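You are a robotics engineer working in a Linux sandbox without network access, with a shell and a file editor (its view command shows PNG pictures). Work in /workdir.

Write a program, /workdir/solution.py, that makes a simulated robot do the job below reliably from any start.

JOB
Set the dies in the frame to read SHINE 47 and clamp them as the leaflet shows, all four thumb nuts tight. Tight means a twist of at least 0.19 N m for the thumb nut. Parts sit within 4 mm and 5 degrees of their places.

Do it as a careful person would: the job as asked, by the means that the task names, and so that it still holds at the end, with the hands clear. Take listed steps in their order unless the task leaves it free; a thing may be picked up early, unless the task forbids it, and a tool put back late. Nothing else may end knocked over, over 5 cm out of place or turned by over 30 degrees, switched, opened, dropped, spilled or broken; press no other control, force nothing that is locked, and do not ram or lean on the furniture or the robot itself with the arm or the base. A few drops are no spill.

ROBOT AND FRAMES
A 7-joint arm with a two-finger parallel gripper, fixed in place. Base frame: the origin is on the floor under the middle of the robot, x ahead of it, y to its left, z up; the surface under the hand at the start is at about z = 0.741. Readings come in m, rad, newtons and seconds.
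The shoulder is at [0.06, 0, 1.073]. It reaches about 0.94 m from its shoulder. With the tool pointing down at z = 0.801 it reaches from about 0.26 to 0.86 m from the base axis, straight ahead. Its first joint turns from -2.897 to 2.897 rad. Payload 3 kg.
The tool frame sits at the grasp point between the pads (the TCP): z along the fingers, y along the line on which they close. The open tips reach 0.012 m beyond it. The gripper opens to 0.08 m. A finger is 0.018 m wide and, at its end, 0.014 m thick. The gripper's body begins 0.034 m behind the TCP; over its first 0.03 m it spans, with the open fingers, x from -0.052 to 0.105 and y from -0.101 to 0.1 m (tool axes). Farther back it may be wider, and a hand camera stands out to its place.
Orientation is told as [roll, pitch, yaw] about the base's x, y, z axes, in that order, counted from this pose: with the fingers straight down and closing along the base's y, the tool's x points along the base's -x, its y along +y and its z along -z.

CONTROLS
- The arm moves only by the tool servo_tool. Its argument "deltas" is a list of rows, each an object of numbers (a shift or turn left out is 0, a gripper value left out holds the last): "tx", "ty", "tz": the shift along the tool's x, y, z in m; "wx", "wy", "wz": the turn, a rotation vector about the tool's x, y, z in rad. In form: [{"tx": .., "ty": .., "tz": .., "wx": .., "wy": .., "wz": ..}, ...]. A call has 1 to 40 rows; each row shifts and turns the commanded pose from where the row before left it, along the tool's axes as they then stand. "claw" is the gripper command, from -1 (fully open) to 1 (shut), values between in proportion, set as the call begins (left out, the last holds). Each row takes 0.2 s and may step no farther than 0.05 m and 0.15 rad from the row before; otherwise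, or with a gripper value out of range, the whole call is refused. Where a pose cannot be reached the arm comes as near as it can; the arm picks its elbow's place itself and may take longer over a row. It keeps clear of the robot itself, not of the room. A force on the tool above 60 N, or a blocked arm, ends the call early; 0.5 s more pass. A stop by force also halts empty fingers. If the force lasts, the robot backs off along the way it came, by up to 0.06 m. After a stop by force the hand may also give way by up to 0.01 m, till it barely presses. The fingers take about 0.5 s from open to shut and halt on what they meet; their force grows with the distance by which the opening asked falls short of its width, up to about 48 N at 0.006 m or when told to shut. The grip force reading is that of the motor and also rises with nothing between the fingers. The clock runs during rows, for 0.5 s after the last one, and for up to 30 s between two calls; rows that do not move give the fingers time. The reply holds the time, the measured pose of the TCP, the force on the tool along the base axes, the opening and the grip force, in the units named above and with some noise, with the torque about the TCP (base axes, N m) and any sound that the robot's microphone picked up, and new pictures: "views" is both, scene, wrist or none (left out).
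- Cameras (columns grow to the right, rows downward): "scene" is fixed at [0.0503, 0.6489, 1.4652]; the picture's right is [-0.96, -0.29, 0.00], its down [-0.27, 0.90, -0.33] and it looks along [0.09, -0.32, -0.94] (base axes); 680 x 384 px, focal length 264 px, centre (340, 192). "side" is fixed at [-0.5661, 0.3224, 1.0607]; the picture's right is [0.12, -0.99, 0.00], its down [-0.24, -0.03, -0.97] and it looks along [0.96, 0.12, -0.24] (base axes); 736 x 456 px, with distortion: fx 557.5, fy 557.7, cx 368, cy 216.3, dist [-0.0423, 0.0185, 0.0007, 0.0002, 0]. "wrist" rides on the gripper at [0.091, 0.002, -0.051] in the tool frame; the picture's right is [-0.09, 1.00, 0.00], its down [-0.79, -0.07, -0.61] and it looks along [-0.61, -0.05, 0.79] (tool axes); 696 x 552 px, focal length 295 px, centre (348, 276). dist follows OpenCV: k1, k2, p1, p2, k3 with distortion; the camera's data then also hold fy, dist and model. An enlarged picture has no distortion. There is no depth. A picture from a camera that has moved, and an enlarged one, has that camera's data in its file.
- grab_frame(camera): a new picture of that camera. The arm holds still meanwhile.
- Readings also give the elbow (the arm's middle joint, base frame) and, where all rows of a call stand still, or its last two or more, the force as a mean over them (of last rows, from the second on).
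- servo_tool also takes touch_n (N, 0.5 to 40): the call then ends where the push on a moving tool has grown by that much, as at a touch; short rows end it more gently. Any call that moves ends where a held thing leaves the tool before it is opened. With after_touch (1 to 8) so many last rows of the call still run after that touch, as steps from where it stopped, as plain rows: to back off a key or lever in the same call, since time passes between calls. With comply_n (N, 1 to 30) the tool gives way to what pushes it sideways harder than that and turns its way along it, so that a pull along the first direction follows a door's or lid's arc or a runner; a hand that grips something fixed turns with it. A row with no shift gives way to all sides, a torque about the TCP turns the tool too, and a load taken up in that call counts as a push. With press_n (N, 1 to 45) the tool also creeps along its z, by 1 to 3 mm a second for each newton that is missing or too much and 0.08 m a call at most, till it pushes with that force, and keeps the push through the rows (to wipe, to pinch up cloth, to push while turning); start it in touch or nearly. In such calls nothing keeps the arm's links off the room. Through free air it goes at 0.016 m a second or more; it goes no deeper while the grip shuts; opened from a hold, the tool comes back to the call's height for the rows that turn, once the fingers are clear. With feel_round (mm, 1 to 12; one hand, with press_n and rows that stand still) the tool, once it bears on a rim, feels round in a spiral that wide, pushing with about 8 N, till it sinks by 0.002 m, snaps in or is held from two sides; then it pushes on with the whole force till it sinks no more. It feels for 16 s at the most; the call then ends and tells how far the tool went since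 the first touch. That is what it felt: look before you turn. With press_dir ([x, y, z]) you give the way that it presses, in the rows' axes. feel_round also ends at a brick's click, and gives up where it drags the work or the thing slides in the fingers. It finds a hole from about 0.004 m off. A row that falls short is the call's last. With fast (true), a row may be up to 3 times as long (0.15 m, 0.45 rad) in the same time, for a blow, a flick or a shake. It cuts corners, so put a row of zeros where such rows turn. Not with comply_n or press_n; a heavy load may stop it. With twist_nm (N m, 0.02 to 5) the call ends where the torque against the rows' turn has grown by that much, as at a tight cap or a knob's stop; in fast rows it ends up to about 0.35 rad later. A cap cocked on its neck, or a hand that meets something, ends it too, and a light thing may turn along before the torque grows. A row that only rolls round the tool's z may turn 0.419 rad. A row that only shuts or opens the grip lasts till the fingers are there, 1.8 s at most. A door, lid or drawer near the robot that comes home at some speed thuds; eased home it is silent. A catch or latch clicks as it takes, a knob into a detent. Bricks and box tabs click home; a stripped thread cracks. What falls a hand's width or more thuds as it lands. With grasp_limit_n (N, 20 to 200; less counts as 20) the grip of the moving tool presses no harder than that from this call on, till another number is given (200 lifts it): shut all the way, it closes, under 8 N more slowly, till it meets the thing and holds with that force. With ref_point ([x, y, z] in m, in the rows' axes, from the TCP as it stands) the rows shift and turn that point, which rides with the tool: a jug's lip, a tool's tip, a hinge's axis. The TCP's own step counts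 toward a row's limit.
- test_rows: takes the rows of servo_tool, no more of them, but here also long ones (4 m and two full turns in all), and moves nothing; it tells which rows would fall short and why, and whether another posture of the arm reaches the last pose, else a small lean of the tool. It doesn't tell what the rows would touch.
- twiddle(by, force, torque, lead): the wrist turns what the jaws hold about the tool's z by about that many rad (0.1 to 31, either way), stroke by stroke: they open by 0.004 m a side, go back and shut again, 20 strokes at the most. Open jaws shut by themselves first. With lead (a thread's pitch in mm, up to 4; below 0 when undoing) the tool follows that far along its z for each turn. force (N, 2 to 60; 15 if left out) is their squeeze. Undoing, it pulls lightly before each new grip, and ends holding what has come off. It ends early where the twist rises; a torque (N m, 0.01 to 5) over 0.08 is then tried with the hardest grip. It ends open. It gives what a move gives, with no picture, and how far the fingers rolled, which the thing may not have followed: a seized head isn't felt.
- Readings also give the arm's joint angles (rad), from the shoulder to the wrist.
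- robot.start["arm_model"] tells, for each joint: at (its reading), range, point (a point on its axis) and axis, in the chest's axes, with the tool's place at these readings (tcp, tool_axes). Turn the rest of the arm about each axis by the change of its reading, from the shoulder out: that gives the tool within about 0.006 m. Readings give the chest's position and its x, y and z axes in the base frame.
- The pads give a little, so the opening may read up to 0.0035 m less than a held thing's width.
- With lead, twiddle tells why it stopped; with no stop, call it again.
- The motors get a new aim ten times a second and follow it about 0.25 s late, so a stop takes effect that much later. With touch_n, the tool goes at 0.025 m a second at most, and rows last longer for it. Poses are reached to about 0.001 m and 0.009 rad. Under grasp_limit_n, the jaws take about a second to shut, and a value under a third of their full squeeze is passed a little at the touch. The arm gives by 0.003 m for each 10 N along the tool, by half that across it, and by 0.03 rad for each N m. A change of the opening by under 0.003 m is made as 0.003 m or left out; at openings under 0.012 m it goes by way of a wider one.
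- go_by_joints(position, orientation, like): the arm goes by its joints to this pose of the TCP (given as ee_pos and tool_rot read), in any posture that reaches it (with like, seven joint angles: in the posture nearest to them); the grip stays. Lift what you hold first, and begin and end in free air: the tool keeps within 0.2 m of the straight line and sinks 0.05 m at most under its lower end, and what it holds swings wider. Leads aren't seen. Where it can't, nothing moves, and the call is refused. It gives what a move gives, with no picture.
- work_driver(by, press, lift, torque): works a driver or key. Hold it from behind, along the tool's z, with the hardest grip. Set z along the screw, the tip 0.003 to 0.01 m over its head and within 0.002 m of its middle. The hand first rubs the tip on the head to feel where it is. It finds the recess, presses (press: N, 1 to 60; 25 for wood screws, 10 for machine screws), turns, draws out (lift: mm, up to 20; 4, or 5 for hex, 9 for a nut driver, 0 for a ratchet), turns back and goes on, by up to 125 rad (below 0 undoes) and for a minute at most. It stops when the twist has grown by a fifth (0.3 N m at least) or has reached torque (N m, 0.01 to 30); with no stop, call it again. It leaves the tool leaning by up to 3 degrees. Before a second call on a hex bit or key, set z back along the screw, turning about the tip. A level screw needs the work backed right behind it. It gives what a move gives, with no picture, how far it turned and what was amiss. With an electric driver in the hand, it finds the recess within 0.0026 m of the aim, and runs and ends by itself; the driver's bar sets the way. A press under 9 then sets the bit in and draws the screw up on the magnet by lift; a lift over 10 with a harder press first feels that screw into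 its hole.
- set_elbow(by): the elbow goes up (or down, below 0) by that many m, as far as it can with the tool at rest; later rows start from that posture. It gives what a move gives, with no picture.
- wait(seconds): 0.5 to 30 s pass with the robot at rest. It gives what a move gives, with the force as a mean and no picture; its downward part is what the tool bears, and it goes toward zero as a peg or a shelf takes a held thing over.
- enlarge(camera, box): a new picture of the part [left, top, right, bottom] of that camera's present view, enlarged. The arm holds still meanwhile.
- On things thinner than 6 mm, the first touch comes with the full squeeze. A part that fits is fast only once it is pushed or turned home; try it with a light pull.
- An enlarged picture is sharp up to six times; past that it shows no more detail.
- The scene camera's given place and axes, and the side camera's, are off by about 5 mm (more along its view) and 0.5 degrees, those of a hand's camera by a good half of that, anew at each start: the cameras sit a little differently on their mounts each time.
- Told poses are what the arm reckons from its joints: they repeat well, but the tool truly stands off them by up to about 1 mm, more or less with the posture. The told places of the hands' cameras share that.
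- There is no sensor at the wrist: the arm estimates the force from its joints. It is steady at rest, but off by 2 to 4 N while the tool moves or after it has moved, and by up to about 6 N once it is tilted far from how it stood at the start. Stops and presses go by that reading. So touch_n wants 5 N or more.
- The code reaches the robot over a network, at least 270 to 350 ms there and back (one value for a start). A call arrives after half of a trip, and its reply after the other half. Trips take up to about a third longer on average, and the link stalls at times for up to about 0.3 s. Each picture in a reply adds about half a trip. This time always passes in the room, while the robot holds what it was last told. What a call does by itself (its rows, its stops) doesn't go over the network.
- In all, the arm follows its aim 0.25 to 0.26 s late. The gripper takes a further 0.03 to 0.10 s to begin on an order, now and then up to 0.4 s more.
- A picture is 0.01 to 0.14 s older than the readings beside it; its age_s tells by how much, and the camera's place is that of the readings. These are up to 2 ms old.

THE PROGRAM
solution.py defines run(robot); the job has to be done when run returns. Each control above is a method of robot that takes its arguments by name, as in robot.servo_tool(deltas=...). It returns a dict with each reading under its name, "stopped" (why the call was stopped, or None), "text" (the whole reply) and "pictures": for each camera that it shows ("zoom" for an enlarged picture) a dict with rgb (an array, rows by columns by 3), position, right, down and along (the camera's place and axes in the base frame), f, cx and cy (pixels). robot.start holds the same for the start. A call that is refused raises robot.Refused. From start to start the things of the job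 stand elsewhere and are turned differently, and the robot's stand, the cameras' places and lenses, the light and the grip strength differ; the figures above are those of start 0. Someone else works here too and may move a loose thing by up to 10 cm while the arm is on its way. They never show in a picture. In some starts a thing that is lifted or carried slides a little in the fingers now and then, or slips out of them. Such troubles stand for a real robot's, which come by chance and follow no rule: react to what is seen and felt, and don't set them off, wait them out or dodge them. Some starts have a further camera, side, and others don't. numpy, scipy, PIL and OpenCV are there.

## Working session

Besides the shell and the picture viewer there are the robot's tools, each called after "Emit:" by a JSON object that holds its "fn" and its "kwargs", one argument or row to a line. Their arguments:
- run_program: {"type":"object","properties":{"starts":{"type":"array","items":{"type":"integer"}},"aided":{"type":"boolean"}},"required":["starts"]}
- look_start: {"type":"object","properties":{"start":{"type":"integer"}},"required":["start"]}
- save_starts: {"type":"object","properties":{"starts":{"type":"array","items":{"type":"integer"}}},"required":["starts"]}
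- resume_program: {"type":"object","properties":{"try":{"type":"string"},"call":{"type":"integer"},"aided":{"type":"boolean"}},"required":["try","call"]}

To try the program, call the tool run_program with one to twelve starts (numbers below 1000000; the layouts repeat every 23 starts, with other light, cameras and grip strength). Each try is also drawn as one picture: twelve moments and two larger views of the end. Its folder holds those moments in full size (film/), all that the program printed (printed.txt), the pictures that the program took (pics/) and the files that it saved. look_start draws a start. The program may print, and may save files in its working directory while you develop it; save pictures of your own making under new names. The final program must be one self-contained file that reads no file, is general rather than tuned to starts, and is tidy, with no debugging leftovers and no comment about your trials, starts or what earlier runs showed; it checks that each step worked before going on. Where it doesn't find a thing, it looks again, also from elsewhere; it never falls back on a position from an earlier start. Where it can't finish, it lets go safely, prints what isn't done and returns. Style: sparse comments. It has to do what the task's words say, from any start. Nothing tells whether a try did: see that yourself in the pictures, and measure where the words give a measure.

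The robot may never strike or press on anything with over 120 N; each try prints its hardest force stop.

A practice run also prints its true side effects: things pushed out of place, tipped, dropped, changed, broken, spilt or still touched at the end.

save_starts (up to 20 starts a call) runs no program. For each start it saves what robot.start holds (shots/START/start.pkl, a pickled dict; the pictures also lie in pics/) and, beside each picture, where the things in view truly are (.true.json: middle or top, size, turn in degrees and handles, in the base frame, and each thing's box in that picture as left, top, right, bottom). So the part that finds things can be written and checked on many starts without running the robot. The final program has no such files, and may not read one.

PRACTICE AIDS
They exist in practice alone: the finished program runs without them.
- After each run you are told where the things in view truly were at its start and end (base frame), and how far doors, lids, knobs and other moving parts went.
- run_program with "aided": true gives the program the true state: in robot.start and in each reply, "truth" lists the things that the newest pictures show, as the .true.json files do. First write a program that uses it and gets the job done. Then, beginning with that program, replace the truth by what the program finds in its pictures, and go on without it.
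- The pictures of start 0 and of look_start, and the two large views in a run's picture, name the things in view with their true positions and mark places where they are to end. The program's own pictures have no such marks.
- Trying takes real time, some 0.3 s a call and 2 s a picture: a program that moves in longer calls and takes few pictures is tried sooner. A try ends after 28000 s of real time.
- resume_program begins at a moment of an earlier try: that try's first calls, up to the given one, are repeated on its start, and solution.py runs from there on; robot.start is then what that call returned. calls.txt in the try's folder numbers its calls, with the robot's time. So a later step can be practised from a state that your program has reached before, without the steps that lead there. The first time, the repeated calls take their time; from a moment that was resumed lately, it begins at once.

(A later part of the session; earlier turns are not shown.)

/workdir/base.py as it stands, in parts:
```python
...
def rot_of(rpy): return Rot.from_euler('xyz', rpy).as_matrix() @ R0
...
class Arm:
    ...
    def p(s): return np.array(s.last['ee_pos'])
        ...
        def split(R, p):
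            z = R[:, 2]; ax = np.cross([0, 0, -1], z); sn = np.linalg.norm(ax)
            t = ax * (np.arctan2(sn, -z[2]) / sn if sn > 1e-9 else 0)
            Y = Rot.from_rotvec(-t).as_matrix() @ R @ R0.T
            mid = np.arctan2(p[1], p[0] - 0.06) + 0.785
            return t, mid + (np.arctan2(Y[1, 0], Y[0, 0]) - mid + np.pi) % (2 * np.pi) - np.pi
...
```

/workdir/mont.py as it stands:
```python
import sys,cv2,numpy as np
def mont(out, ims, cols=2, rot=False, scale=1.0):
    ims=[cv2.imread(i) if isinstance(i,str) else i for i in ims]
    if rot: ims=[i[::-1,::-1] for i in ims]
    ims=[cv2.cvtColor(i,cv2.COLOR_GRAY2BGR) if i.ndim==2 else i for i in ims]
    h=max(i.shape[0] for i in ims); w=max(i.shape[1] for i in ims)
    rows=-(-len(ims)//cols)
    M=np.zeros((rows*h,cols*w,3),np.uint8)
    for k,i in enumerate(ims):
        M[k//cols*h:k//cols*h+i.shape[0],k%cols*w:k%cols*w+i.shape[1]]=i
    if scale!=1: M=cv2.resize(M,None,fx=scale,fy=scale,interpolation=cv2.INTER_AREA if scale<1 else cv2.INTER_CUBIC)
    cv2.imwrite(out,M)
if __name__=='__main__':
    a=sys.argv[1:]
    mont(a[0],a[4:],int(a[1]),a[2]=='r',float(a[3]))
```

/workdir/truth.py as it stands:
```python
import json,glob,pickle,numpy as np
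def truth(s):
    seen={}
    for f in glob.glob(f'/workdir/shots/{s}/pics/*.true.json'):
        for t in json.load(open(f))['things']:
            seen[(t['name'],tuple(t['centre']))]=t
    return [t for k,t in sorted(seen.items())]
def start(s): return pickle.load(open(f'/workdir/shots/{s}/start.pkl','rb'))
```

View /workdir/v/a.png

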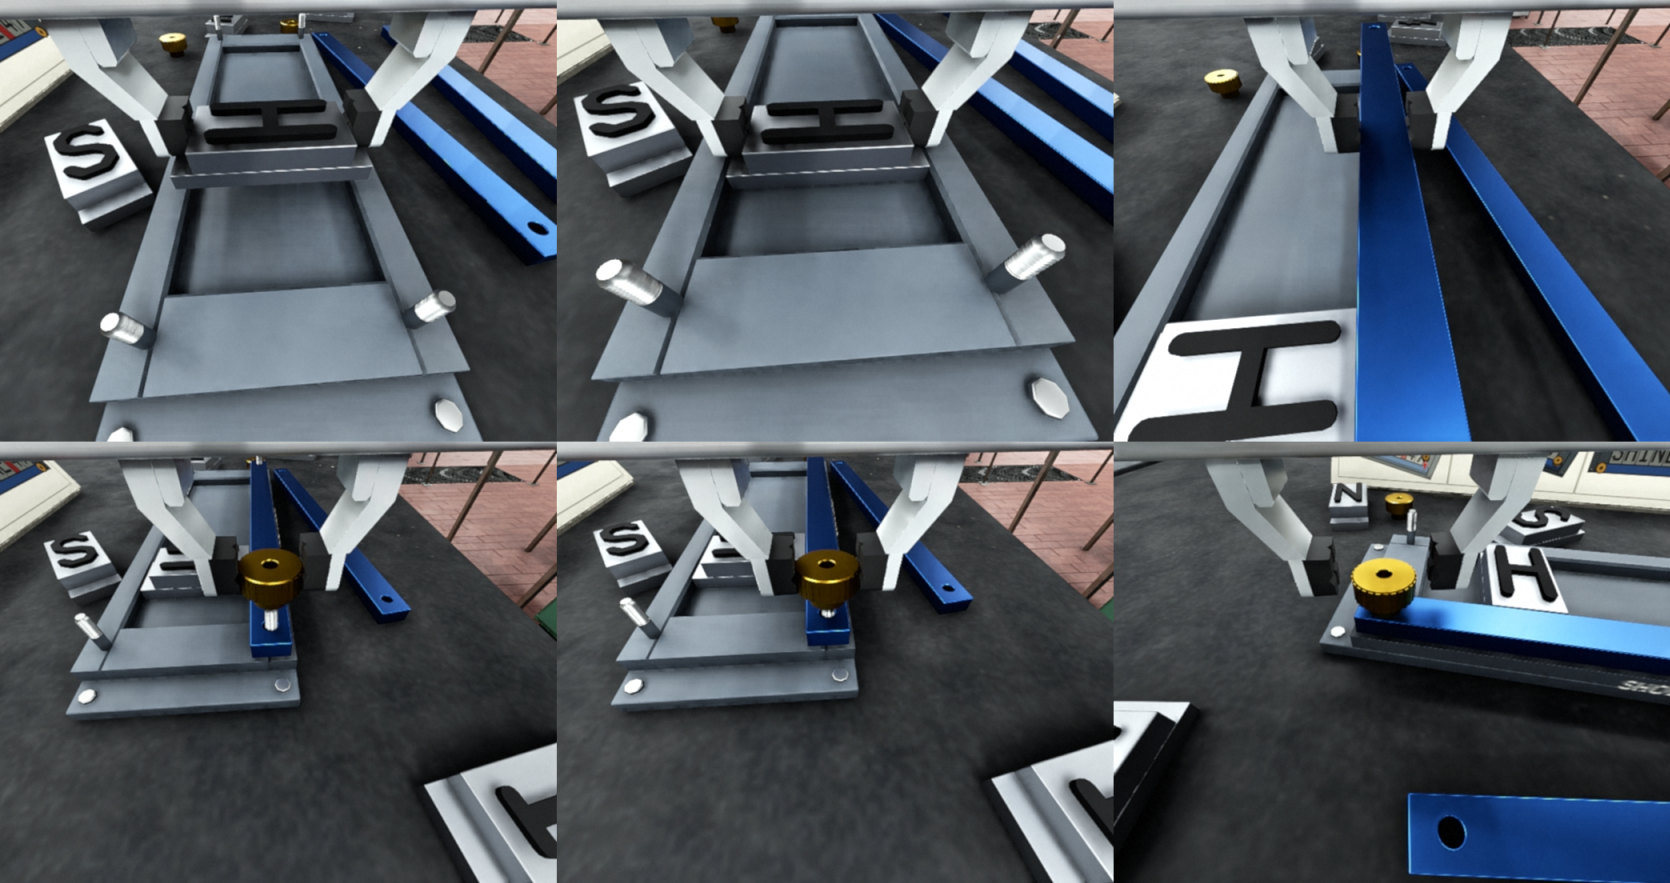

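```bash
cd /workdir && ls runs/011_start0 runs/010_start0 && mkdir -p src && cat > src/a_geometry.py <<'E'
"""Sets the dies to read SHINE 47 and clamps them with two bars and four thumb nuts."""
from itertools import product

import cv2
import numpy as np
from numpy.linalg import inv, norm
from scipy import ndimage
from scipy.spatial.transform import Rotation

MM = 0.001
UP = np.array([0.0, 0.0, 1.0])
FINGERS_DOWN = np.diag([-1.0, 1.0, -1.0, 1.0])
SHOULDER = np.array([0.06, 0.0, 1.073])
ROUGH_TABLE_HEIGHT = 0.741
FINGER_TIP = 12 * MM
FULL_OPENING = 80 * MM

# The kit's proportions in mm; its true scale is measured on the frame.
POCKET_END, POCKET_FLOOR, RAIL_TOP = 130.5, 8.0, 16.5
STUD_X, STUD_Y, STUD_TOP = 145.0, 43.0, 37.8
DIE_WIDTH, DIE_HEIGHT, SPACER_WIDTH = 34.0, 21.0, 20.0
BAR_HEIGHT, NUT_HEIGHT = 10.0, 17.0
GX, GY = 9.8, 21.6
HALF_S = [(GX, 15.4), (5, GY), (-5, GY), (-GX, 15.4), (-GX, 7.8), (-4.8, 2.2)]
GLYPHS = {
    "S": [HALF_S + [(-x, -y) for x, y in HALF_S[::-1]]],
    "H": [[(-GX, -GY), (-GX, GY)], [(GX, -GY), (GX, GY)], [(-GX, 0), (GX, 0)]],
    "I": [[(0, -GY), (0, GY)], [(-6.8, GY), (6.8, GY)], [(-6.8, -GY), (6.8, -GY)]],
    "N": [[(-GX, -GY), (-GX, GY), (GX, -GY), (GX, GY)]],
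    "E": [[(GX, GY), (-GX, GY), (-GX, -GY), (GX, -GY)], [(-GX, 0), (5.8, 0)]],
    "F": [[(GX, GY), (-GX, GY), (-GX, -GY)], [(-GX, 0), (5.8, 0)]],
    "4": [[(0.7, GY), (-GX, -9.7), (GX, -9.7)], [(4.9, 2.2), (4.9, -GY)]],
    "7": [[(-GX, 16.2), (-GX, GY), (GX, GY), (-3, -GY)]],
    "1": [[(-7.4, 11.5), (3, GY), (3, -GY)]],
}


class Trouble(Exception):
    """A step did not work."""


# ---------------------------------------------------------------- geometry

def pose(at=(0, 0, 0), turn=(0, 0, 0)):
    out = np.eye(4)
    out[:3, :3] = cv2.Rodrigues(np.array(turn, float))[0]
    out[:3, 3] = at
    return out


def level(at, yaw):
    return pose(at, (0, 0, yaw))


def raised(place, height):
    return pose(UP * height) @ place


def apply(place, points):
    return np.asarray(points) @ place[:3, :3].T + place[:3, 3]


def turn_of(place):
    return Rotation.from_matrix(place[:3, :3]).as_rotvec()


def yaw_of(place):
    return np.arctan2(place[1, 0], place[0, 0])


def tilt_of(place):
    return np.arccos(np.clip(place[2, 2], -1, 1))


def wrap(angle, period=2 * np.pi):
    return (angle + period / 2) % period - period / 2


def unit(vectors):
    return vectors / np.maximum(norm(vectors, axis=-1, keepdims=True), 1e-12)


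def bearing(point):
    return np.arctan2(point[1] - SHOULDER[1], point[0] - SHOULDER[0])


def box(half_x, half_y, low, high, x=0.0, y=0.0):
    return [(x - half_x, y - half_y, low), (x + half_x, y + half_y, high)]


def skin(boxes, step):
    """Points spread over the faces of boxes."""
    points = []
    for low, high in boxes:
        axes = [np.linspace(a, b, int((b - a) / step) + 2) for a, b in zip(low, high)]
        grid = np.stack(np.meshgrid(*axes), -1).reshape(-1, 3)
        points.append(grid[((grid == low) | (grid == high)).any(1)])
    return np.vstack(points)


def gap(points, boxes):
    """Distance from each point to the nearest box, negative inside one."""
    out = np.maximum(boxes[:, None, 0] - points, points - boxes[:, None, 1])
    return (norm(np.maximum(out, 0), axis=-1) + np.minimum(out.max(-1), 0)).min(0)


def hidden(eye, points, boxes):
    along = (boxes[:, :, None] - eye) / (points - eye + 1e-12)
    enter, leave = along.min(1).max(-1), along.max(1).min(-1)
    return ((enter < leave) & (enter < 1) & (leave > 0)).any(0)


def hand_boxes(opening):
    """Fingers, body, wrist and (last) camera, in the tool frame."""
    boxes = [box(9.5, thick / 2, -100, end, y=side * (opening / MM + thick) / 2)
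             for side in (-1, 1) for thick, end in ((14, 12), (19, 0), (27, -8), (38, -18))]
    boxes += [box(21, 101, -110, -34), box(16, 35, -150, -43, x=-36),
              box(55, 55, -260, -95), box(45, 16, -130, -46, x=65)]
    return np.array(boxes) * MM


# ---------------------------------------------------------------- the kit's shapes

def edge_rows(points, tangents, sign=0, facing=0.0, and_facing=UP):
    """Edge samples. They show where the eye is on the same side of both facings;
    sign tells whether it is brighter (1) or darker (-1) to the right of the tangent."""
    columns = [np.broadcast_to(c, points.shape) for c in (points, tangents, facing, and_facing)]
    return np.hstack(columns + [np.full((len(points), 1), sign)])


def line_edge(start, end, step, sign=0, facing=0.0):
    run = np.subtract(end, start)
    count = max(2, int(norm(run) / step))
    return edge_rows(start + np.outer((np.arange(count) + 0.5) / count, run), unit(run), sign, facing)


def box_edges(corners, step):
    ends = np.array(list(product(*np.transpose(corners))))
    return [line_edge(a, b, max(step, norm(b - a) / 40)) for a in ends for b in ends
            if (a <= b).all() and (a < b).sum() == 1]


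def compass(count, offset=0.0):
    angles = (np.arange(count) + offset) * 2 * np.pi / count
    return np.column_stack([np.cos(angles), np.sin(angles), np.zeros(count)])


def ring_edge(radius, centre, count, sign=0):
    return edge_rows(centre + radius * compass(count), np.cross(UP, compass(count)), sign)


def flank_edges(radius, heights):
    return [edge_rows(radius * compass(48) + z * UP, UP, 0, compass(48, 0.5), -compass(48, -0.5))
            for z in heights]


def strokes(glyph):
    return [(np.array([*a, 0.0]), np.array([*b, 0.0]))
            for line in GLYPHS[glyph] for a, b in zip(line, line[1:])]


def stroke_distance(glyph, points):
    return np.min([norm(points - a - np.clip((points - a) @ (b - a) / norm(b - a) ** 2, 0, 1)[..., None]
                        * (b - a), axis=-1) for a, b in strokes(glyph)], axis=0)


def glyph_edges(glyph):
    spine, outward = [], []
    for a, b in strokes(glyph):
        for point in line_edge(a, b, 1.5)[:, :3]:
            spine += [point, point]
            outward += [np.cross(UP, unit(b - a)), np.cross(UP, unit(a - b))]
    for corner in {corner for line in GLYPHS[glyph] for corner in line}:
        spine += [(*corner, 0.0)] * 16
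        outward += list(compass(16))
    outward = np.array(outward)
    points = spine + 3 * outward
    outer = stroke_distance(glyph, points) > 2.99
    points, outward = points[outer], outward[outer]
    return [edge_rows(points + z * UP, np.cross(UP, outward), 1, side * outward)
            for z, side in ((18, 1), (DIE_HEIGHT, -1))]


class Shape:
    """A kind of part: solid boxes, edges to match, and a pattern of its top in one colour cue."""

    CELL = 2.0

    def __init__(self, kind, scale):
        self.kind, self.mm = kind, scale * MM
        self.period = 2 * np.pi if kind in "EF471" else np.pi
        boxes, edges = getattr(self, "_die" if kind in GLYPHS else "_" + kind)()
        self.boxes = np.array(boxes) * self.mm
        self.edges = np.vstack(edges)
        self.edges[:, :3] *= self.mm
        self.points = skin(self.boxes, 4 * MM)
        self.bounds = np.array([self.points.min(0), self.points.max(0)])
        self.middle = self.bounds.mean(0)

    def _draw(self, cue, height, turns, half_x, half_y, inside):
        x, y = np.meshgrid(np.arange(-half_x, half_x + 1, self.CELL), np.arange(-half_y, half_y + 1, self.CELL))
        self.cue, self.pattern_height, self.turns = cue, height * self.mm, turns
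        self.pattern = np.tanh(inside(x, y) / 1.5).astype(np.float32)

    def _die(self):
        self._draw("grey", 19.5, 24, 16, 30, lambda x, y: stroke_distance(self.kind, np.dstack([x, y, 0 * x])) - 3.4)
        boxes = [box(DIE_WIDTH / 2, 40, 0, 8), box(16.9, 31, 8, 18)]
        return boxes, box_edges(boxes[0], 3) + box_edges(boxes[1], 3) + glyph_edges(self.kind)

    def _spacer(self):
        self._draw("red", 11, 24, 22, 50, lambda x, y: np.minimum(12 - abs(x), 40 - abs(y)))
        boxes = [box(SPACER_WIDTH / 2, 40, 0, 8), box(9.9, 31, 8, 20.8)]
        return boxes, box_edges(boxes[0], 2) + box_edges(boxes[1], 2)

    def _bar(self):
        self._draw("blue", 7, 120, 172, 18, lambda x, y: np.minimum(158 - abs(x), 11 - abs(y)))
        boxes = [box(158, 10, 0, BAR_HEIGHT)]
        holes = [ring_edge(4, (x, 0, BAR_HEIGHT), 20, 1) for x in (-STUD_X, STUD_X)]
        return boxes, box_edges(boxes[0], 2) + holes

    def _nut(self):
        self._draw("brass", NUT_HEIGHT, 1, 18, 18, lambda x, y: 5 - abs(np.hypot(x, y) - 8.3))
        boxes = [box(x, y, 7, NUT_HEIGHT) for x, y in ((12.6, 3.4), (11.3, 6.5), (9.2, 9.2), (6.5, 11.3), (3.4, 12.6))]
        rings = [ring_edge(13.1, z * UP, 48) for z in (7, NUT_HEIGHT)]
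        rings += [ring_edge(7, 0 * UP, 24), ring_edge(3.3, NUT_HEIGHT * UP, 24, 1), ring_edge(3.3, 0 * UP, 24, -1)]
        return boxes + [box(5, 5, 0, 7)], rings + flank_edges(13.1, range(8, 17, 2)) + flank_edges(7, (2, 4, 6))

    def _frame(self):
        boxes, edges = [box(178, 55, 0, POCKET_FLOOR)], []
        for s in (-1, 1):
            boxes += [box(160, 7.25, 8, RAIL_TOP, y=s * 47.75), box(14.5, 55, 8, RAIL_TOP, x=s * 145.8)]
            boxes += [box(3, 3, RAIL_TOP, STUD_TOP, s * STUD_X, y) for y in (-STUD_Y, STUD_Y)]
            edges += [line_edge((s * 140, s * 55, RAIL_TOP), (-s * 140, s * 55, RAIL_TOP), 5.6, -1),
                      line_edge((s * 178, -s * 40, 8), (s * 178, s * 40, 8), 4, -1, (s, 0, 1.5)),
                      line_edge((s * 130.8, s * 36, 15), (s * 130.8, -s * 36, 15), 3.6, -1, (-s, 0, 0.3))]
        return boxes, edges


class Part:
    def __init__(self, shape, place, score=1.0):
        self.shape, self.kind, self.place, self.score = shape, shape.kind, place, score

    @property
    def centre(self):
        return apply(self.place, self.shape.middle)

    @property
    def points(self):
        return apply(self.place, self.shape.points)

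    def distance(self, points):
        return gap(apply(inv(self.place), np.atleast_2d(points)), self.shape.boxes).min()


E
cat > src/b_vision.py <<'E'
# ---------------------------------------------------------------- vision

class View:
    """A picture of the wrist camera, with the hand as it then stood."""

    def __init__(self, picture, tool, opening, correction):
        self.rgb = picture["rgb"].astype(np.float32)
        self.size = np.array(self.rgb.shape[1::-1])
        self.focal = picture["f"]
        self.lens = np.array([[self.focal, 0, picture["cx"] - 0.5], [0, self.focal, picture["cy"] - 0.5], [0, 0, 1]])
        axes = np.column_stack([picture["right"], picture["down"], picture["along"]])
        self.camera = pose(picture["position"], turn_of(axes)) @ correction
        self.tool = tool
        self.hand = hand_boxes(opening)[:-1]

    def pixels(self, points):
        """Projects points given in the camera's frame."""
        return (points @ self.lens[:2].T) / np.maximum(points[..., 2:], 1e-3)

    def shows(self, points):
        pixels, mount = self.pixels(points), inv(self.tool) @ self.camera
        inside = (points[:, 2] > 0.02) & (pixels > 6).all(1) & (pixels < self.size - 7).all(1)
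        return inside & ~hidden(mount[:3, 3], apply(mount, points), self.hand)

    def from_above(self, image, plane, cell, count):
        """The image as it falls on a square grid about the plane's origin, and that grid's pose."""
        grid = plane @ np.diag([cell, cell, 1, 1]) @ pose((-(count // 2), -(count // 2), 0))
        mapping = self.lens @ (inv(self.camera) @ grid)[:3, [0, 1, 3]]
        blur = max(0.3 * cell * self.focal / norm(plane[:3, 3] - self.camera[:3, 3]), 0.3)
        return cv2.warpPerspective(cv2.GaussianBlur(image, (0, 0), blur), mapping, (count, count),
                                   flags=cv2.WARP_INVERSE_MAP | cv2.INTER_LINEAR), grid

    def cue(self, name):
        red, green, blue = cv2.split(np.log(self.rgb + 12))
        if name == "red":
            return np.clip(red - green - np.maximum(green - blue, 0) / 2, 0.15, 0.5) - 0.15
        if name == "blue":
            return np.clip(blue - red, 0.3, 0.65) - 0.3
        return red if name == "brass" else green

    def outline(self, shape, seen):
        """The shape's edge samples that show when it stands at `seen` in the camera's frame."""
        points, tangents, facing, and_facing, signs = np.hsplit(shape.edges, [3, 6, 9, 12])
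        eye = inv(seen)[:3, 3]
        keep = ((eye - points) * facing).sum(1) * ((eye - points) * and_facing).sum(1) >= 0
        keep &= ~hidden(eye, points, shape.boxes + [[0.15 * MM], [-0.15 * MM]]) & self.shows(apply(seen, points))
        points = points[keep]
        pixels = self.pixels(apply(seen, points))
        along = unit(self.pixels(apply(seen, points + 1e-4 * tangents[keep])) - pixels)
        return points, pixels, along, signs[keep]

    def find_edges(self, shape, seen, reach):
        """Looks across each edge sample, up to `reach` metres, for the picture's edge."""
        points, pixels, along, signs = self.outline(shape, seen)
        across = along[:, ::-1] * (-1, 1)
        step = np.maximum(reach * self.focal / apply(seen, points)[:, 2] / 8, 0.4)
        if not len(points):
            return points, pixels, across, step, step > 0
        line = pixels[:, None] + np.arange(-12, 13)[:, None] * (across * step[:, None])[:, None]
        profile = np.mean([sample(self.rgb, line + k * along[:, None]) for k in range(-2, 3)], axis=0)
        slope = ndimage.gaussian_filter1d(profile, 1.4, axis=1, order=1)[:, 3:-3]
        strength = norm(slope, axis=2) * (slope.sum(2) * signs >= 0)
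        before, here, after = strength[:, :-2], strength[:, 1:-1], strength[:, 2:]
        peaks = here * (here >= before) * (here >= after)
        best = np.arange(len(points)), (peaks * np.exp(-(np.arange(-8, 9) / 8) ** 2)).argmax(1)
        offset = best[1] - 8 + 0.5 * (before - after)[best] / np.minimum((before + after - 2 * here)[best], -1e-6)
        found = peaks[best] > 1.8
        return points, pixels + (offset * step * found)[:, None] * across, across, step, found


def sample(image, pixels):
    return cv2.remap(image, pixels.astype(np.float32), None, cv2.INTER_CUBIC, borderMode=cv2.BORDER_REPLICATE)


def fit(shape, views, model, spread, reaches):
    """Adjusts the model's numbers till the shape's edges lie on those of the pictures.
    Gives the numbers and the share of the edges that agree."""
    spread, values = np.asarray(spread), np.zeros(len(spread))
    for reach in reaches:
        matches = [view.find_edges(shape, seen, reach * MM) for view, seen in zip(views, model(values * spread))]
        found = np.concatenate([match[4] for match in matches])
        if found.sum() < 12:
            return values * spread, 0.0

        def misses(trial):
            return np.concatenate([((view.pixels(apply(seen, points)) - pixels) * across).sum(1) / step
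                                   for view, seen, (points, pixels, across, step, _)
                                   in zip(views, model(trial * spread), matches)])[found]

        miss = misses(values)
        slopes = np.array([misses(values + nudge) - miss for nudge in 1e-3 * np.eye(len(values))]) * 1e3
        for softness in (4, 3, 2, 1.5, 1.5):
            weighted = 0.3 * slopes / (1 + (miss / softness) ** 2)
            values = values - np.linalg.solve(weighted @ slopes.T + np.eye(len(values)), weighted @ miss + values)
            miss = misses(values)
    return values * spread, (abs(miss) < 2.5).sum() / len(found)


def refine(part, views, shift, turn, reaches=(3, 2, 1.2, 0.8)):
    """The part moved onto its edges; shift (mm) and turn (rad) tell how freely, in its own axes."""
    pivot = pose(part.shape.middle)

    def place(values):
        return part.place @ pivot @ pose(values[:3], values[3:]) @ inv(pivot)

    values, score = fit(part.shape, views, lambda v: [inv(view.camera) @ place(v) for view in views],
                        [*np.multiply(shift, MM), *turn], reaches)
    return Part(part.shape, place(values), score)


def match_patterns(view, shapes, centre, radius, least):
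    """Upright parts whose pattern shows about a point of the plane that they stand on."""
    first, hits = shapes[0], []
    image, cell = view.cue(first.cue), first.CELL * first.mm
    count = 2 * int(radius / cell) + 1
    grain = np.random.default_rng(0).normal(0, 0.03, (count, count)).astype(np.float32)
    for yaw in np.arange(first.turns) * np.pi / first.turns:
        top, grid = view.from_above(image, level(centre + first.pattern_height * UP, yaw), cell, count)
        for shape in shapes:
            for flip in range(round(shape.period / np.pi)):
                scores = cv2.matchTemplate(top + grain, np.rot90(shape.pattern, 2 * flip), cv2.TM_CCOEFF_NORMED)
                peaks = (scores > least) & (scores == cv2.dilate(scores, np.ones((9, 9))))
                for spot in np.argwhere(peaks):
                    row, column = spot + np.array(shape.pattern.shape) // 2
                    at = apply(grid, (column, row, -first.pattern_height))
                    hits.append(Part(shape, level(at, yaw + flip * np.pi), scores[tuple(spot)]))
    return hits


def distinct(parts):
    kept = []
    for part in sorted(parts, key=lambda p: -p.score):
        if all(other.distance(part.centre) > 4 * MM for other in kept):
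            kept.append(part)
    return kept


def disc(size):
    return cv2.getStructuringElement(cv2.MORPH_ELLIPSE, (size, size))


def frame_candidates(view, centre):
    """Bright oblongs of the frame's proportions, as (pose, scale), the likeliest first."""
    cell, found = 3 * MM, []
    top, grid = view.from_above(view.rgb[..., 1], pose(centre + RAIL_TOP * MM * UP), cell, 361)
    top = cv2.morphologyEx(cv2.morphologyEx(top, cv2.MORPH_CLOSE, disc(7)), cv2.MORPH_OPEN, disc(29))
    for threshold in np.geomspace(30, 220, 22):
        for contour in cv2.findContours(np.uint8(top > threshold), cv2.RETR_LIST, cv2.CHAIN_APPROX_SIMPLE)[0]:
            middle, sides, angle = cv2.minAreaRect(contour)
            length, width = max(sides) * cell, min(sides) * cell
            if 0.28 < length < 0.45 and 0.09 < width < 0.16:
                at = apply(grid, (*middle, -RAIL_TOP * MM))
                across = bearing(at) - np.pi / 2
                yaw = across + wrap(np.radians(angle + 90 * (sides[0] < sides[1])) - across, np.pi)
                score = cv2.contourArea(contour) / np.prod(sides) - abs(np.log(length / width / 3.15))
                found.append((score, level(at, yaw), length / 0.358))
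    return [entry[1:] for entry in sorted(found, key=lambda entry: -entry[0])[:6]]


def fit_frame(views, place, scale, reaches, calibrate=False):
    """The frame and, from varied views, the error in the camera's told mounting."""
    def model(values):
        frame = place @ level(values[:3], values[3]) @ np.diag([1 + values[4]] * 3 + [1])
        return [inv(view.camera @ pose(values[5:8], values[8:])) @ frame for view in views]

    mounting = np.array([0.003] * 3 + [0.005] * 3) * (1 if calibrate else 1e-3)
    values, score = fit(Shape("frame", scale), views, model, [0.02, 0.02, 0.008, 0.1, 0.06, *mounting], reaches)
    frame = Part(Shape("frame", scale * (1 + values[4])), place @ level(values[:3], values[3]), score)
    return frame, pose(values[5:8], values[8:])


E
cat > build.sh <<'E'
#!/bin/bash
# build.sh [devsuffix]  -> job.py (clean) and solution.py (clean + optional dev suffix)
cd /workdir; cat src/[a-z]_*.py > job.py; cat job.py $@ > solution.py; python3 -c "import solution"
E
chmod +x build.sh; cat src/[a-z]_*.py > job.py
cat > t1.py <<'E'
from job import *
import pickle,time
from base import rot_of
np.set_printoptions(suppress=True,precision=2,linewidth=200)
def tool_of(rd):
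    T=np.eye(4); T[:3,:3]=rot_of(rd['tool_rot']); T[:3,3]=rd['ee_pos']; return T
for s in (0,1,10,19):
    D=pickle.load(open(f'runs/009_start{s}/cal.pkl','rb'))
    Vs=[View(D[k],tool_of(D[k]['read']),.08,np.eye(4)) for k in D if k[0]=='C']
    M=inv(Vs[0].tool)@Vs[0].camera
    Ss=[]
    for az in (30,55):
        v=View(D['S',az],np.eye(4),.08,np.eye(4)); v.tool=v.camera@inv(M); Ss.append(v)
        t=time.time()
        c=SHOULDER*[1,1,0]+[.55*np.cos(np.radians(az)),.55*np.sin(np.radians(az)),.741]
        F=[fit_frame([v],p,sc,(14,10,7,5,3))[0] for p,sc in frame_candidates(v,c)]
        print(s,az,[(round(float(f.score),2),round(float(f.shape.mm*1e3),3)) for f in F],round(time.time()-t,2))
    f=max(F,key=lambda f:f.score)
    f,_=fit_frame(Ss,f.place,f.shape.mm/MM,(10,7,5,3),True); print(' stereo',f.place[:3,3]*1e3,f.shape.mm*1e3,f.score)
    t=time.time()
    f,c=fit_frame(Vs+Ss,f.place,f.shape.mm/MM,(10,7,5,3,2,1.5,1,.7,.7),True)
    x=np.load(f'frame{s}.npy')
    print(' new',f.place[:3,3]*1e3,yaw_of(f.place)*1e3,f.shape.mm*1e3,c[:3,3]*1e3,turn_of(c)*1e3,f.score,time.time()-t)
    print(' old',(x[:3]-[0,0,.0165*x[5]/.178])*1e3,x[3]*1e3,x[5]/.178,x[10:16]*1e3,x[17]*1e3,x[8:10]*1e3, x[4:8]/x[5]*178,x[18]*1e3)
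E
python3 t1.py
```

```text
runs/010_start0:
calls.txt
exp.pkl
film
film.png
pics
printed.txt
solution.py

runs/011_start0:
calls.txt
film
film.png
pics
printed.txt
solution.py
0 30 [(1.0, 1.032), (1.0, 1.032), (1.0, 1.032), (1.0, 1.032), (1.0, 1.032), (1.0, 1.032)] 0.09
0 55 [(1.0, 1.036), (1.0, 1.035), (1.0, 1.035), (1.0, 1.034), (1.0, 1.036), (1.0, 1.036)] 0.08
 stereo [347.51 461.36 743.72] 1.027214614406325 1.0
 new [346.78 467.22 741.51] -72.84912131239835 1.0306953149690845 [0.28 0.51 1.15] [-0.14  5.32 -6.42] 0.9479210415791685 0.232346773147583
 old [346.71 467.15 741.51] -73.1945457065956 1.0305042267766324 [ 0.19  0.24  0.72 -1.11  5.59 -5.9 ] 0.42705789941281214 [ 1.44 -0.83] [ 54.97 178.    -8.55 130.83] -1.6830152766635402
1 30 [(1.0, 0.947), (0.34, 0.818), (1.0, 0.947), (0.28, 1.064), (0.69, 0.952), (0.69, 0.951)] 0.08
1 55 [(1.0, 0.947), (1.0, 0.947), (1.0, 0.948), (0.77, 0.806), (0.77, 0.95), (1.0, 0.947)] 0.08
 stereo [415.44 511.77 748.54] 0.929551260073512 1.0
 new [418.15 516.74 743.89] 9.63619302571379 0.9335115688713883 [2.2  3.02 4.3 ] [-1.23 -2.59  1.83] 0.9830788278992983 0.23651409149169922
 old [418.13 516.75 743.7 ] 9.61516959535861 0.9331136135011661 [ 2.2   2.86  4.39 -1.36 -2.55  1.79] 0.1969359015825416 [-1.48 -0.44] [ 55.   178.    -8.61 130.72] -1.2976306514318376
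10 30 [(0.98, 1.065), (0.98, 1.066), (0.98, 1.065), (0.98, 1.066), (0.98, 1.066), (0.98, 1.066)] 0.08
10 55 [(1.0, 1.062), (1.0, 1.062), (1.0, 1.062), (1.0, 1.062), (1.0, 1.062), (1.0, 1.062)] 0.08
 stereo [294.42 493.02 737.62] 1.0703141697698408 0.9833333333333333
 new [298.05 494.35 735.94] 53.50208672232399 1.0706518329020196 [-2.59  1.95  0.84] [ 2.88 -6.78  2.71] 0.9818780889621087 0.24841952323913574
 old [298.12 494.34 735.84] 53.677772460454946 1.070181927898949 [-2.5   1.75  0.91  2.28 -7.13  2.53] 0.31364285173846207 [-0.59  0.69] [ 54.91 178.    -8.71 130.86] -1.553647852115251
19 30 [(1.0, 1.021), (1.0, 1.021), (1.0, 1.022), (0.51, 0.895), (0.5, 0.874), (0.92, 0.867)] 0.08
19 55 [(1.0, 1.025), (1.0, 1.025), (1.0, 1.026), (1.0, 1.025), (0.5, 0.762), (0.29, 0.971)] 0.08
 stereo [433.51 548.4  746.37] 1.013388325979271 1.0
 new [431.68 547.4  749.67] -705.9932908140981 1.0081163659380323 [ 0.45 -0.01 -0.3 ] [-2.52  1.92 -2.21] 0.9889722099691222 0.228468656539917
 old [431.73 547.36 749.62] -705.6086169301523 1.0080340380929973 [ 0.46  0.07 -0.25 -1.91  1.96 -2.5 ] 0.011682399835939071 [0.39 0.99] [ 55.02 178.    -8.52 130.69] -1.4317507567224885
```

```bash
cd /workdir && python3 - <<'E'
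import re
s=open('src/b_vision.py').read()
a=s.index('    def find_edges'); b=s.index('def refine(')
s=s[:a]+'''    def find_edges(self, shape, seen, reach):
        """Looks across each edge sample, up to `reach` metres, for the picture's edge."""
        points, pixels, along, signs = self.outline(shape, seen)
        across = along[:, ::-1] * (-1, 1)
        step = np.maximum(reach * self.focal / apply(seen, points)[:, 2] / 8, 0.4)
        if not len(points):
            return Edges(points, pixels, across, step, step)
        line = pixels[:, None] + np.arange(-12, 13)[:, None] * (across * step[:, None])[:, None]
        profile = np.mean([sample(self.rgb, line + k * along[:, None]) for k in range(-2, 3)], axis=0)
        slope = ndimage.gaussian_filter1d(profile, 1.4, axis=1, order=1)[:, 3:-3]
        strength = norm(slope, axis=2) * (slope.sum(2) * signs >= 0)
        before, here, after = strength[:, :-2], strength[:, 1:-1], strength[:, 2:]
        peaks = here * (here >= before) * (here >= after)
        best = np.arange(len(points)), (peaks * np.exp(-(np.arange(-8, 9) / 8) ** 2)).argmax(1)
        offset = best[1] - 8 + 0.5 * (before - after)[best] / np.minimum((before + after - 2 * here)[best], -1e-6)
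        rising = np.sign(slope[:, 1:-1].sum(2)[best]) * (peaks[best] > 1.8)
        return Edges(points, pixels + (offset * step * abs(rising))[:, None] * across, across, step, rising)

    def misses(self, edges, seen, bloom):
        """How far the samples lie off their edges, in steps; bright areas swell by `bloom` pixels."""
        offsets = ((self.pixels(apply(seen, edges.points)) - edges.pixels) * edges.across).sum(1)
        return ((offsets - bloom * edges.rising) / edges.step)[edges.rising != 0]


def sample(image, pixels):
    return cv2.remap(image, pixels.astype(np.float32), None, cv2.INTER_CUBIC, borderMode=cv2.BORDER_REPLICATE)


def fit(shape, views, model, spread, reaches):
    """Adjusts the model's numbers till the shape's edges lie on those of the pictures.
    Gives the numbers and the share of the edges that agree."""
    values, nudges = np.zeros(len(spread) + 1), np.eye(len(spread) + 1)

    def misses(trial):
        return np.concatenate([view.misses(edges, seen, 0.4 * trial[-1])
                               for view, edges, seen in zip(views, found, model(trial[:-1] * spread))])

    for reach in reaches:
        found = [view.find_edges(shape, seen, reach * MM) for view, seen in zip(views, model(values[:-1] * spread))]
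        miss = misses(values)
        if len(miss) < 12:
            return values[:-1] * spread, 0.0
        slopes = np.array([misses(values + 1e-3 * nudge) - miss for nudge in nudges]) * 1e3
        for softness in (4, 3, 2, 1.5, 1.5):
            weighted = 0.3 * slopes / (1 + (miss / softness) ** 2)
            values = values - np.linalg.solve(weighted @ slopes.T + nudges, weighted @ miss + values)
            miss = misses(values)
    return values[:-1] * spread, (abs(miss) < 2.5).sum() / sum(len(edges.points) for edges in found)


'''+s[b:]
s=s.replace('class View:','Edges = namedtuple("Edges", "points pixels across step rising")\n\n\nclass View:')
open('src/b_vision.py','w').write(s)
s=open('src/a_geometry.py').read()
s=s.replace('from itertools import product','from collections import namedtuple\nfrom itertools import product')
open('src/a_geometry.py','w').write(s)
E
cat src/[a-z]_*.py > job.py; python3 t1.py | grep -E "new|old"
cat > t2.py <<'E'
from job import *
import pickle,time,sys
from truth import truth,start
from base import rot_of
np.set_printoptions(suppress=True,precision=2,linewidth=200)
KIND={'letter s die':'S','letter h die':'H','letter i die':'I','letter n die':'N','letter e die':'E','letter f die':'F','figure four die':'4','figure seven die':'7','figure one die':'1','die spacer':'spacer','clamp bar':'bar','thumb nut':'nut'}
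def tool_of(rd):
    T=np.eye(4); T[:3,:3]=rot_of(rd['tool_rot']); T[:3,3]=rd['ee_pos']; return T
def load(s):
    D=pickle.load(open(f'runs/008_start{s}/survey.pkl','rb')); st=start(s)
    v=View(st['pictures']['wrist'],tool_of(st),.08,np.eye(4)); M=inv(v.tool)@v.camera
    Vs=[];C=[];F=[]
    for az in (-20,5,30,55,80,105):
        v=View(D[az,'w'],np.eye(4),.08,np.eye(4)); v.tool=v.camera@inv(M); Vs.append(v)
        C.append(SHOULDER*[1,1,0]+[.55*np.cos(np.radians(az)),.55*np.sin(np.radians(az)),.741])
        F+=[fit_frame([v],p,sc,(14,10,7,5,3))[0] for p,sc in frame_candidates(v,C[-1])]
    f=max(F,key=lambda f:f.score)
    f,c=fit_frame(Vs,f.place,f.shape.mm/MM,(10,7,5,3),True)
    for v in Vs: v.camera=v.camera@c
    for c in C: c[2]=f.place[2,3]
    return Vs,C,f
if __name__=='__main__':
  for s in (1,2,3,4,9,10,15,19,21,22):
    Vs,C,f=load(s); sc=f.shape.mm/MM
    groups=[[Shape(k,sc) for k in g] for g in (GLYPHS,['spacer'],['bar'],['nut'])]
    T=[(KIND[t['name']],np.array(t['centre'])) for t in truth(s) if t['name'] in KIND]
    best=[(0,0)]*len(T); false=[]; t0=time.time()
    for v,c in zip(Vs,C):
        for g in groups:
            for p in distinct(match_patterns(v,g,c,.42,.6)):
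                q=refine(p,[v],(5,5,.5),(1e-3,1e-3,.1),(4,3,2))
                m=[i for i,(k,x) in enumerate(T) if k==p.kind and norm((x-p.centre)[:2])<.02]
                if m: best[m[0]]=max(best[m[0]],(p.score,q.score))
                else: false.append((p.score,q.score,p.kind,apply(inv(f.place),p.centre)[:2]))
    print(s,round(time.time()-t0,1),' '.join(f'{k[:2]}{b[0]*100:.0f}/{b[1]*100:.0f}' for (k,_),b in zip(T,best)))
    print('   false',len(false),' '.join(f'{k[:2]}:{a*100:.0f}/{b*100:.0f}{x}' for a,b,k,x in sorted(false,key=lambda e:-e[0])[:7]))
E
python3 t2.py
```

```text
 new [346.77 467.2  741.46] -72.91422141754819 1.0304179181068935 [0.27 0.34 0.76] [-0.64  5.23 -6.44] 0.962699077954736 0.2639913558959961
 old [346.71 467.15 741.51] -73.1945457065956 1.0305042267766324 [ 0.19  0.24  0.72 -1.11  5.59 -5.9 ] 0.42705789941281214 [ 1.44 -0.83] [ 54.97 178.    -8.55 130.83] -1.6830152766635402
 new [418.15 516.73 743.89] 9.64213920443869 0.9332994256237842 [2.2  2.99 4.21] [-1.27 -2.6   1.83] 0.9797854785478548 0.26926589012145996
 old [418.13 516.75 743.7 ] 9.61516959535861 0.9331136135011661 [ 2.2   2.86  4.39 -1.36 -2.55  1.79] 0.1969359015825416 [-1.48 -0.44] [ 55.   178.    -8.61 130.72] -1.2976306514318376
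 new [298.05 494.33 735.93] 53.520657964383496 1.0706436102146921 [-2.58  1.87  0.67] [ 2.66 -6.85  2.7 ] 0.9748764415156508 0.2599353790283203
 old [298.12 494.34 735.84] 53.677772460454946 1.070181927898949 [-2.5   1.75  0.91  2.28 -7.13  2.53] 0.31364285173846207 [-0.59  0.69] [ 54.91 178.    -8.71 130.86] -1.553647852115251
 new [431.67 547.39 749.67] -705.9973242946386 1.0081084753158769 [ 0.46 -0.03 -0.33] [-2.58  1.89 -2.22] 0.9894133215703573 0.25173282623291016
 old [431.73 547.36 749.62] -705.6086169301523 1.0080340380929973 [ 0.46  0.07 -0.25 -1.91  1.96 -2.5 ] 0.011682399835939071 [0.39 0.99] [ 55.02 178.    -8.52 130.69] -1.4317507567224885
1 10.7 ba91/77 ba87/99 sp93/98 494/86 792/83 E93/80 F90/88 H85/78 I89/73 N93/73 S88/77 nu96/100 nu90/82 nu90/83 nu90/76
   false 389 1:92/76[ 0.33 -0.11] 1:91/72[ 0.33 -0.11] 1:91/74[ 0.33 -0.11] 1:79/39[-0.1   0.03] 1:78/40[-0.1   0.03] 1:78/48[ 0.27 -0.29] 7:78/48[ 0.26 -0.42]
2 10.4 ba93/90 ba92/100 sp81/61 490/81 191/73 790/70 E90/91 H78/78 I90/72 N93/82 S90/81 nu95/90 nu93/83 nu90/82 nu88/78
   false 304 F:92/86[-0.38 -0.13] F:91/78[-0.38 -0.13] F:91/83[-0.38 -0.13] F:88/86[-0.38 -0.13] 1:81/33[-0.1   0.03] 1:78/32[-0.12 -0.02] 1:78/27[-0.12 -0.02]
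3 11.0 ba92/95 ba91/97 sp89/99 490/75 788/86 E90/85 F88/73 H93/87 I90/86 N84/75 S88/68 nu86/83 nu90/80 nu89/77 nu91/81
   false 354 1:93/66[ 0.42 -0.09] 1:91/69[ 0.42 -0.09] 1:88/92[ 0.42 -0.09] 1:82/35[-0.12 -0.02] 1:80/30[-0.11  0.03] 1:79/27[-0.1   0.03] 1:78/31[-0.21 -0.24]
4 9.8 ba92/100 ba92/82 sp81/70 494/78 189/69 794/82 E91/96 H96/85 I93/75 N89/79 S90/97 nu90/81 nu96/90 nu93/81 nu82/92
   false 263 F:91/79[-0.39 -0.09] F:89/77[-0.39 -0.09] F:85/76[-0.39 -0.09] 1:79/44[-0.11  0.03] 1:79/30[-0.13 -0.02] ba:79/70[-0.06 -0.18] 1:78/34[-0.11  0.03]
9 13.0 ba81/100 ba69/90 sp88/99 489/72 790/82 E90/77 F89/85 H93/78 I91/77 N83/76 S86/78 nu88/83 nu89/80 nu87/80 nu88/76
   false 381 1:93/76[ 0.34 -0.07] 1:90/68[ 0.34 -0.07] 1:86/75[ 0.34 -0.07] 1:83/87[ 0.34 -0.07] 1:81/25[ 0.22 -0.34] 1:80/33[-0.11  0.03] 1:80/31[-0.11  0.03]
10 9.9 ba92/77 ba91/86 sp92/85 492/73 191/80 793/78 E91/81 H91/88 I90/75 N86/79 S95/91 nu95/90 nu93/80 nu90/84 nu94/81
   false 274 F:86/100[-0.35 -0.07] F:86/80[-0.35 -0.07] F:84/95[-0.35 -0.07] 1:78/39[-0.12  0.04] 1:77/29[0.11 0.03] 1:77/29[-0.13 -0.02] 1:75/35[-0.12  0.04]
15 11.3 ba87/77 ba87/98 sp92/95 490/85 794/86 E88/78 F93/72 H85/89 I89/85 N87/78 S90/74 nu97/99 nu91/83 nu89/82 nu88/75
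   false 321 1:86/68[ 0.4  -0.08] 1:84/91[ 0.4  -0.08] 1:83/30[-0.1   0.03] 1:82/39[-0.1   0.03] 1:79/44[ 0.07 -0.32] 1:78/35[ 0.07 -0.44] 1:78/37[-0.1   0.03]
19 10.3 ba92/100 ba91/75 sp93/90 488/96 190/83 794/89 E84/95 H89/84 I93/87 N85/97 S90/96 nu92/87 nu87/76 nu96/88 nu90/85
   false 304 F:92/89[-0.41 -0.1 ] F:91/79[-0.41 -0.1 ] F:87/91[-0.41 -0.1 ] 1:79/33[-0.11  0.03] ba:78/48[ 0.04 -0.16] 1:77/40[-0.11  0.03] 1:77/42[-0.11  0.03]
21 12.8 ba81/90 ba79/88 sp0/0 496/85 193/85 797/83 E90/82 H95/75 I90/89 N94/86 S91/81 nu91/83 nu89/83 nu93/100 nu88/86
   false 405 F:96/85[-0.41 -0.08] F:95/86[-0.4  -0.07] F:95/65[-0.4  -0.07] sp:82/81[0.27 0.2 ] 1:81/33[-0.12  0.03] 1:80/40[ 0.34 -0.52] sp:79/84[0.27 0.2 ]
22 10.2 ba87/99 ba88/100 sp80/56 490/86 190/77 794/86 E87/89 H89/91 I91/75 N90/85 S91/80 nu95/93 nu90/78 nu92/76 nu90/77
   false 318 F:90/75[-0.33 -0.12] F:88/74[-0.33 -0.12] F:86/96[-0.33 -0.12] 1:81/35[-0.11  0.03] 1:78/33[-0.48 -0.5 ] 1:78/36[-0.13 -0.02] 1:77/32[0.11 0.03]
```

```bash
cd /workdir && cat > t3.py <<'E'
from t2 import *
R={}
for s in (1,2,3,4,9,10,15,19,21,22):
    Vs,C,f=load(s); sc=f.shape.mm/MM
    groups=[[Shape(k,sc) for k in g] for g in (GLYPHS,['spacer'],['bar'],['nut'])]
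    T=[(KIND[t['name']],np.array(t['centre'])) for t in truth(s) if t['name'] in KIND]
    have={k for k,_ in T}
    false=[]
    for i,(v,c) in enumerate(zip(Vs,C)):
        for g in groups:
            for p in distinct(match_patterns(v,g,c,.42,.65)):
                q=refine(p,[v],(5,5,.5),(1e-3,1e-3,.1),(4,3,2))
                m=[i for i,(k,x) in enumerate(T) if k==p.kind and norm((x-p.centre)[:2])<.02]
                if not m and p.score+q.score>1.35 and (p.kind in have or p.score<.83): false.append((p.score,q.score,p.kind,apply(inv(f.place),p.centre)[:2],i,min((round(float(norm((x-p.centre)[:2])),2),k) for k,x in T)))
    print(s,'  '.join(f'{k[:2]}:{a*100:.0f}/{b*100:.0f}{x}v{i}{n}' for a,b,k,x,i,n in sorted(false,key=lambda e:-e[0]-e[1])[:6]))
    if s==21:
        D=pickle.load(open(f'runs/008_start{s}/survey.pkl','rb')); print([t for t in truth(s) if 'spacer' in t['name']][0]['centre'],type(D['T']), [ (k,) for k in D['T'] if 'spacer' in str(k)][:3])
E
python3 t3.py | cut -c1-600; python3 - <<'E'
from dev import *
ims=[]
for s,az in ((9,55),(21,55),(4,55)):
    D=pickle.load(open(f'runs/008_start{s}/survey.pkl','rb'))
    ims+=[D[(az,'w')]['rgb'][...,::-1]]
mont('v/a.png',ims,3,True,0.8)
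E
```

```text
1 1:75/100[ 0.6  -0.13]v1(0.29, 'E')  ba:71/68[-0.   -0.08]v4(0.04, 'bar')  1:72/67[ 0.52 -0.62]v2(0.63, '4')  1:73/63[-0.01 -0.03]v4(0.06, 'bar')  1:74/62[-0.05 -0.03]v4(0.1, 'bar')
2 1:76/60[0.11 0.36]v2(0.24, 'nut')
3 F:69/67[-0.02  0.3 ]v3(0.18, 'nut')
4 ba:79/70[-0.06 -0.18]v4(0.04, 'bar')  1:72/65[-0.06 -0.04]v3(0.08, 'bar')
9 1:83/87[ 0.34 -0.07]v1(0.1, 'I')
10 1:68/67[ 0.66 -0.26]v1(0.29, '1')
15 1:74/66[0.09 0.39]v2(0.26, 'nut')  1:72/66[-0.16 -0.02]v4(0.07, 'I')  1:72/64[ 0.03 -0.03]v3(0.06, 'bar')  ba:71/64[ 0.06 -0.18]v0(0.04, 'bar')
19 
21 sp:79/84[0.27 0.2 ]v2(0.03, 'spacer')  sp:82/81[0.27 0.2 ]v1(0.03, 'spacer')  sp:73/71[0.26 0.2 ]v3(0.02, 'spacer')  1:71/66[ 0.03 -0.03]v3(0.05, 'bar')  1:73/65[-0.07 -0.03]v3(0.1, 'bar')
[0.718, 0.442, 0.741] <class 'list'> [({'name': 'die spacer', 'centre': [0.718, 0.442, 0.741], 'size': [0.02, 0.079, 0.021], 'yaw': 141.0, 'tilt': 0, 'foot_top_z': [0.73, 0.751]},)]
22 
```

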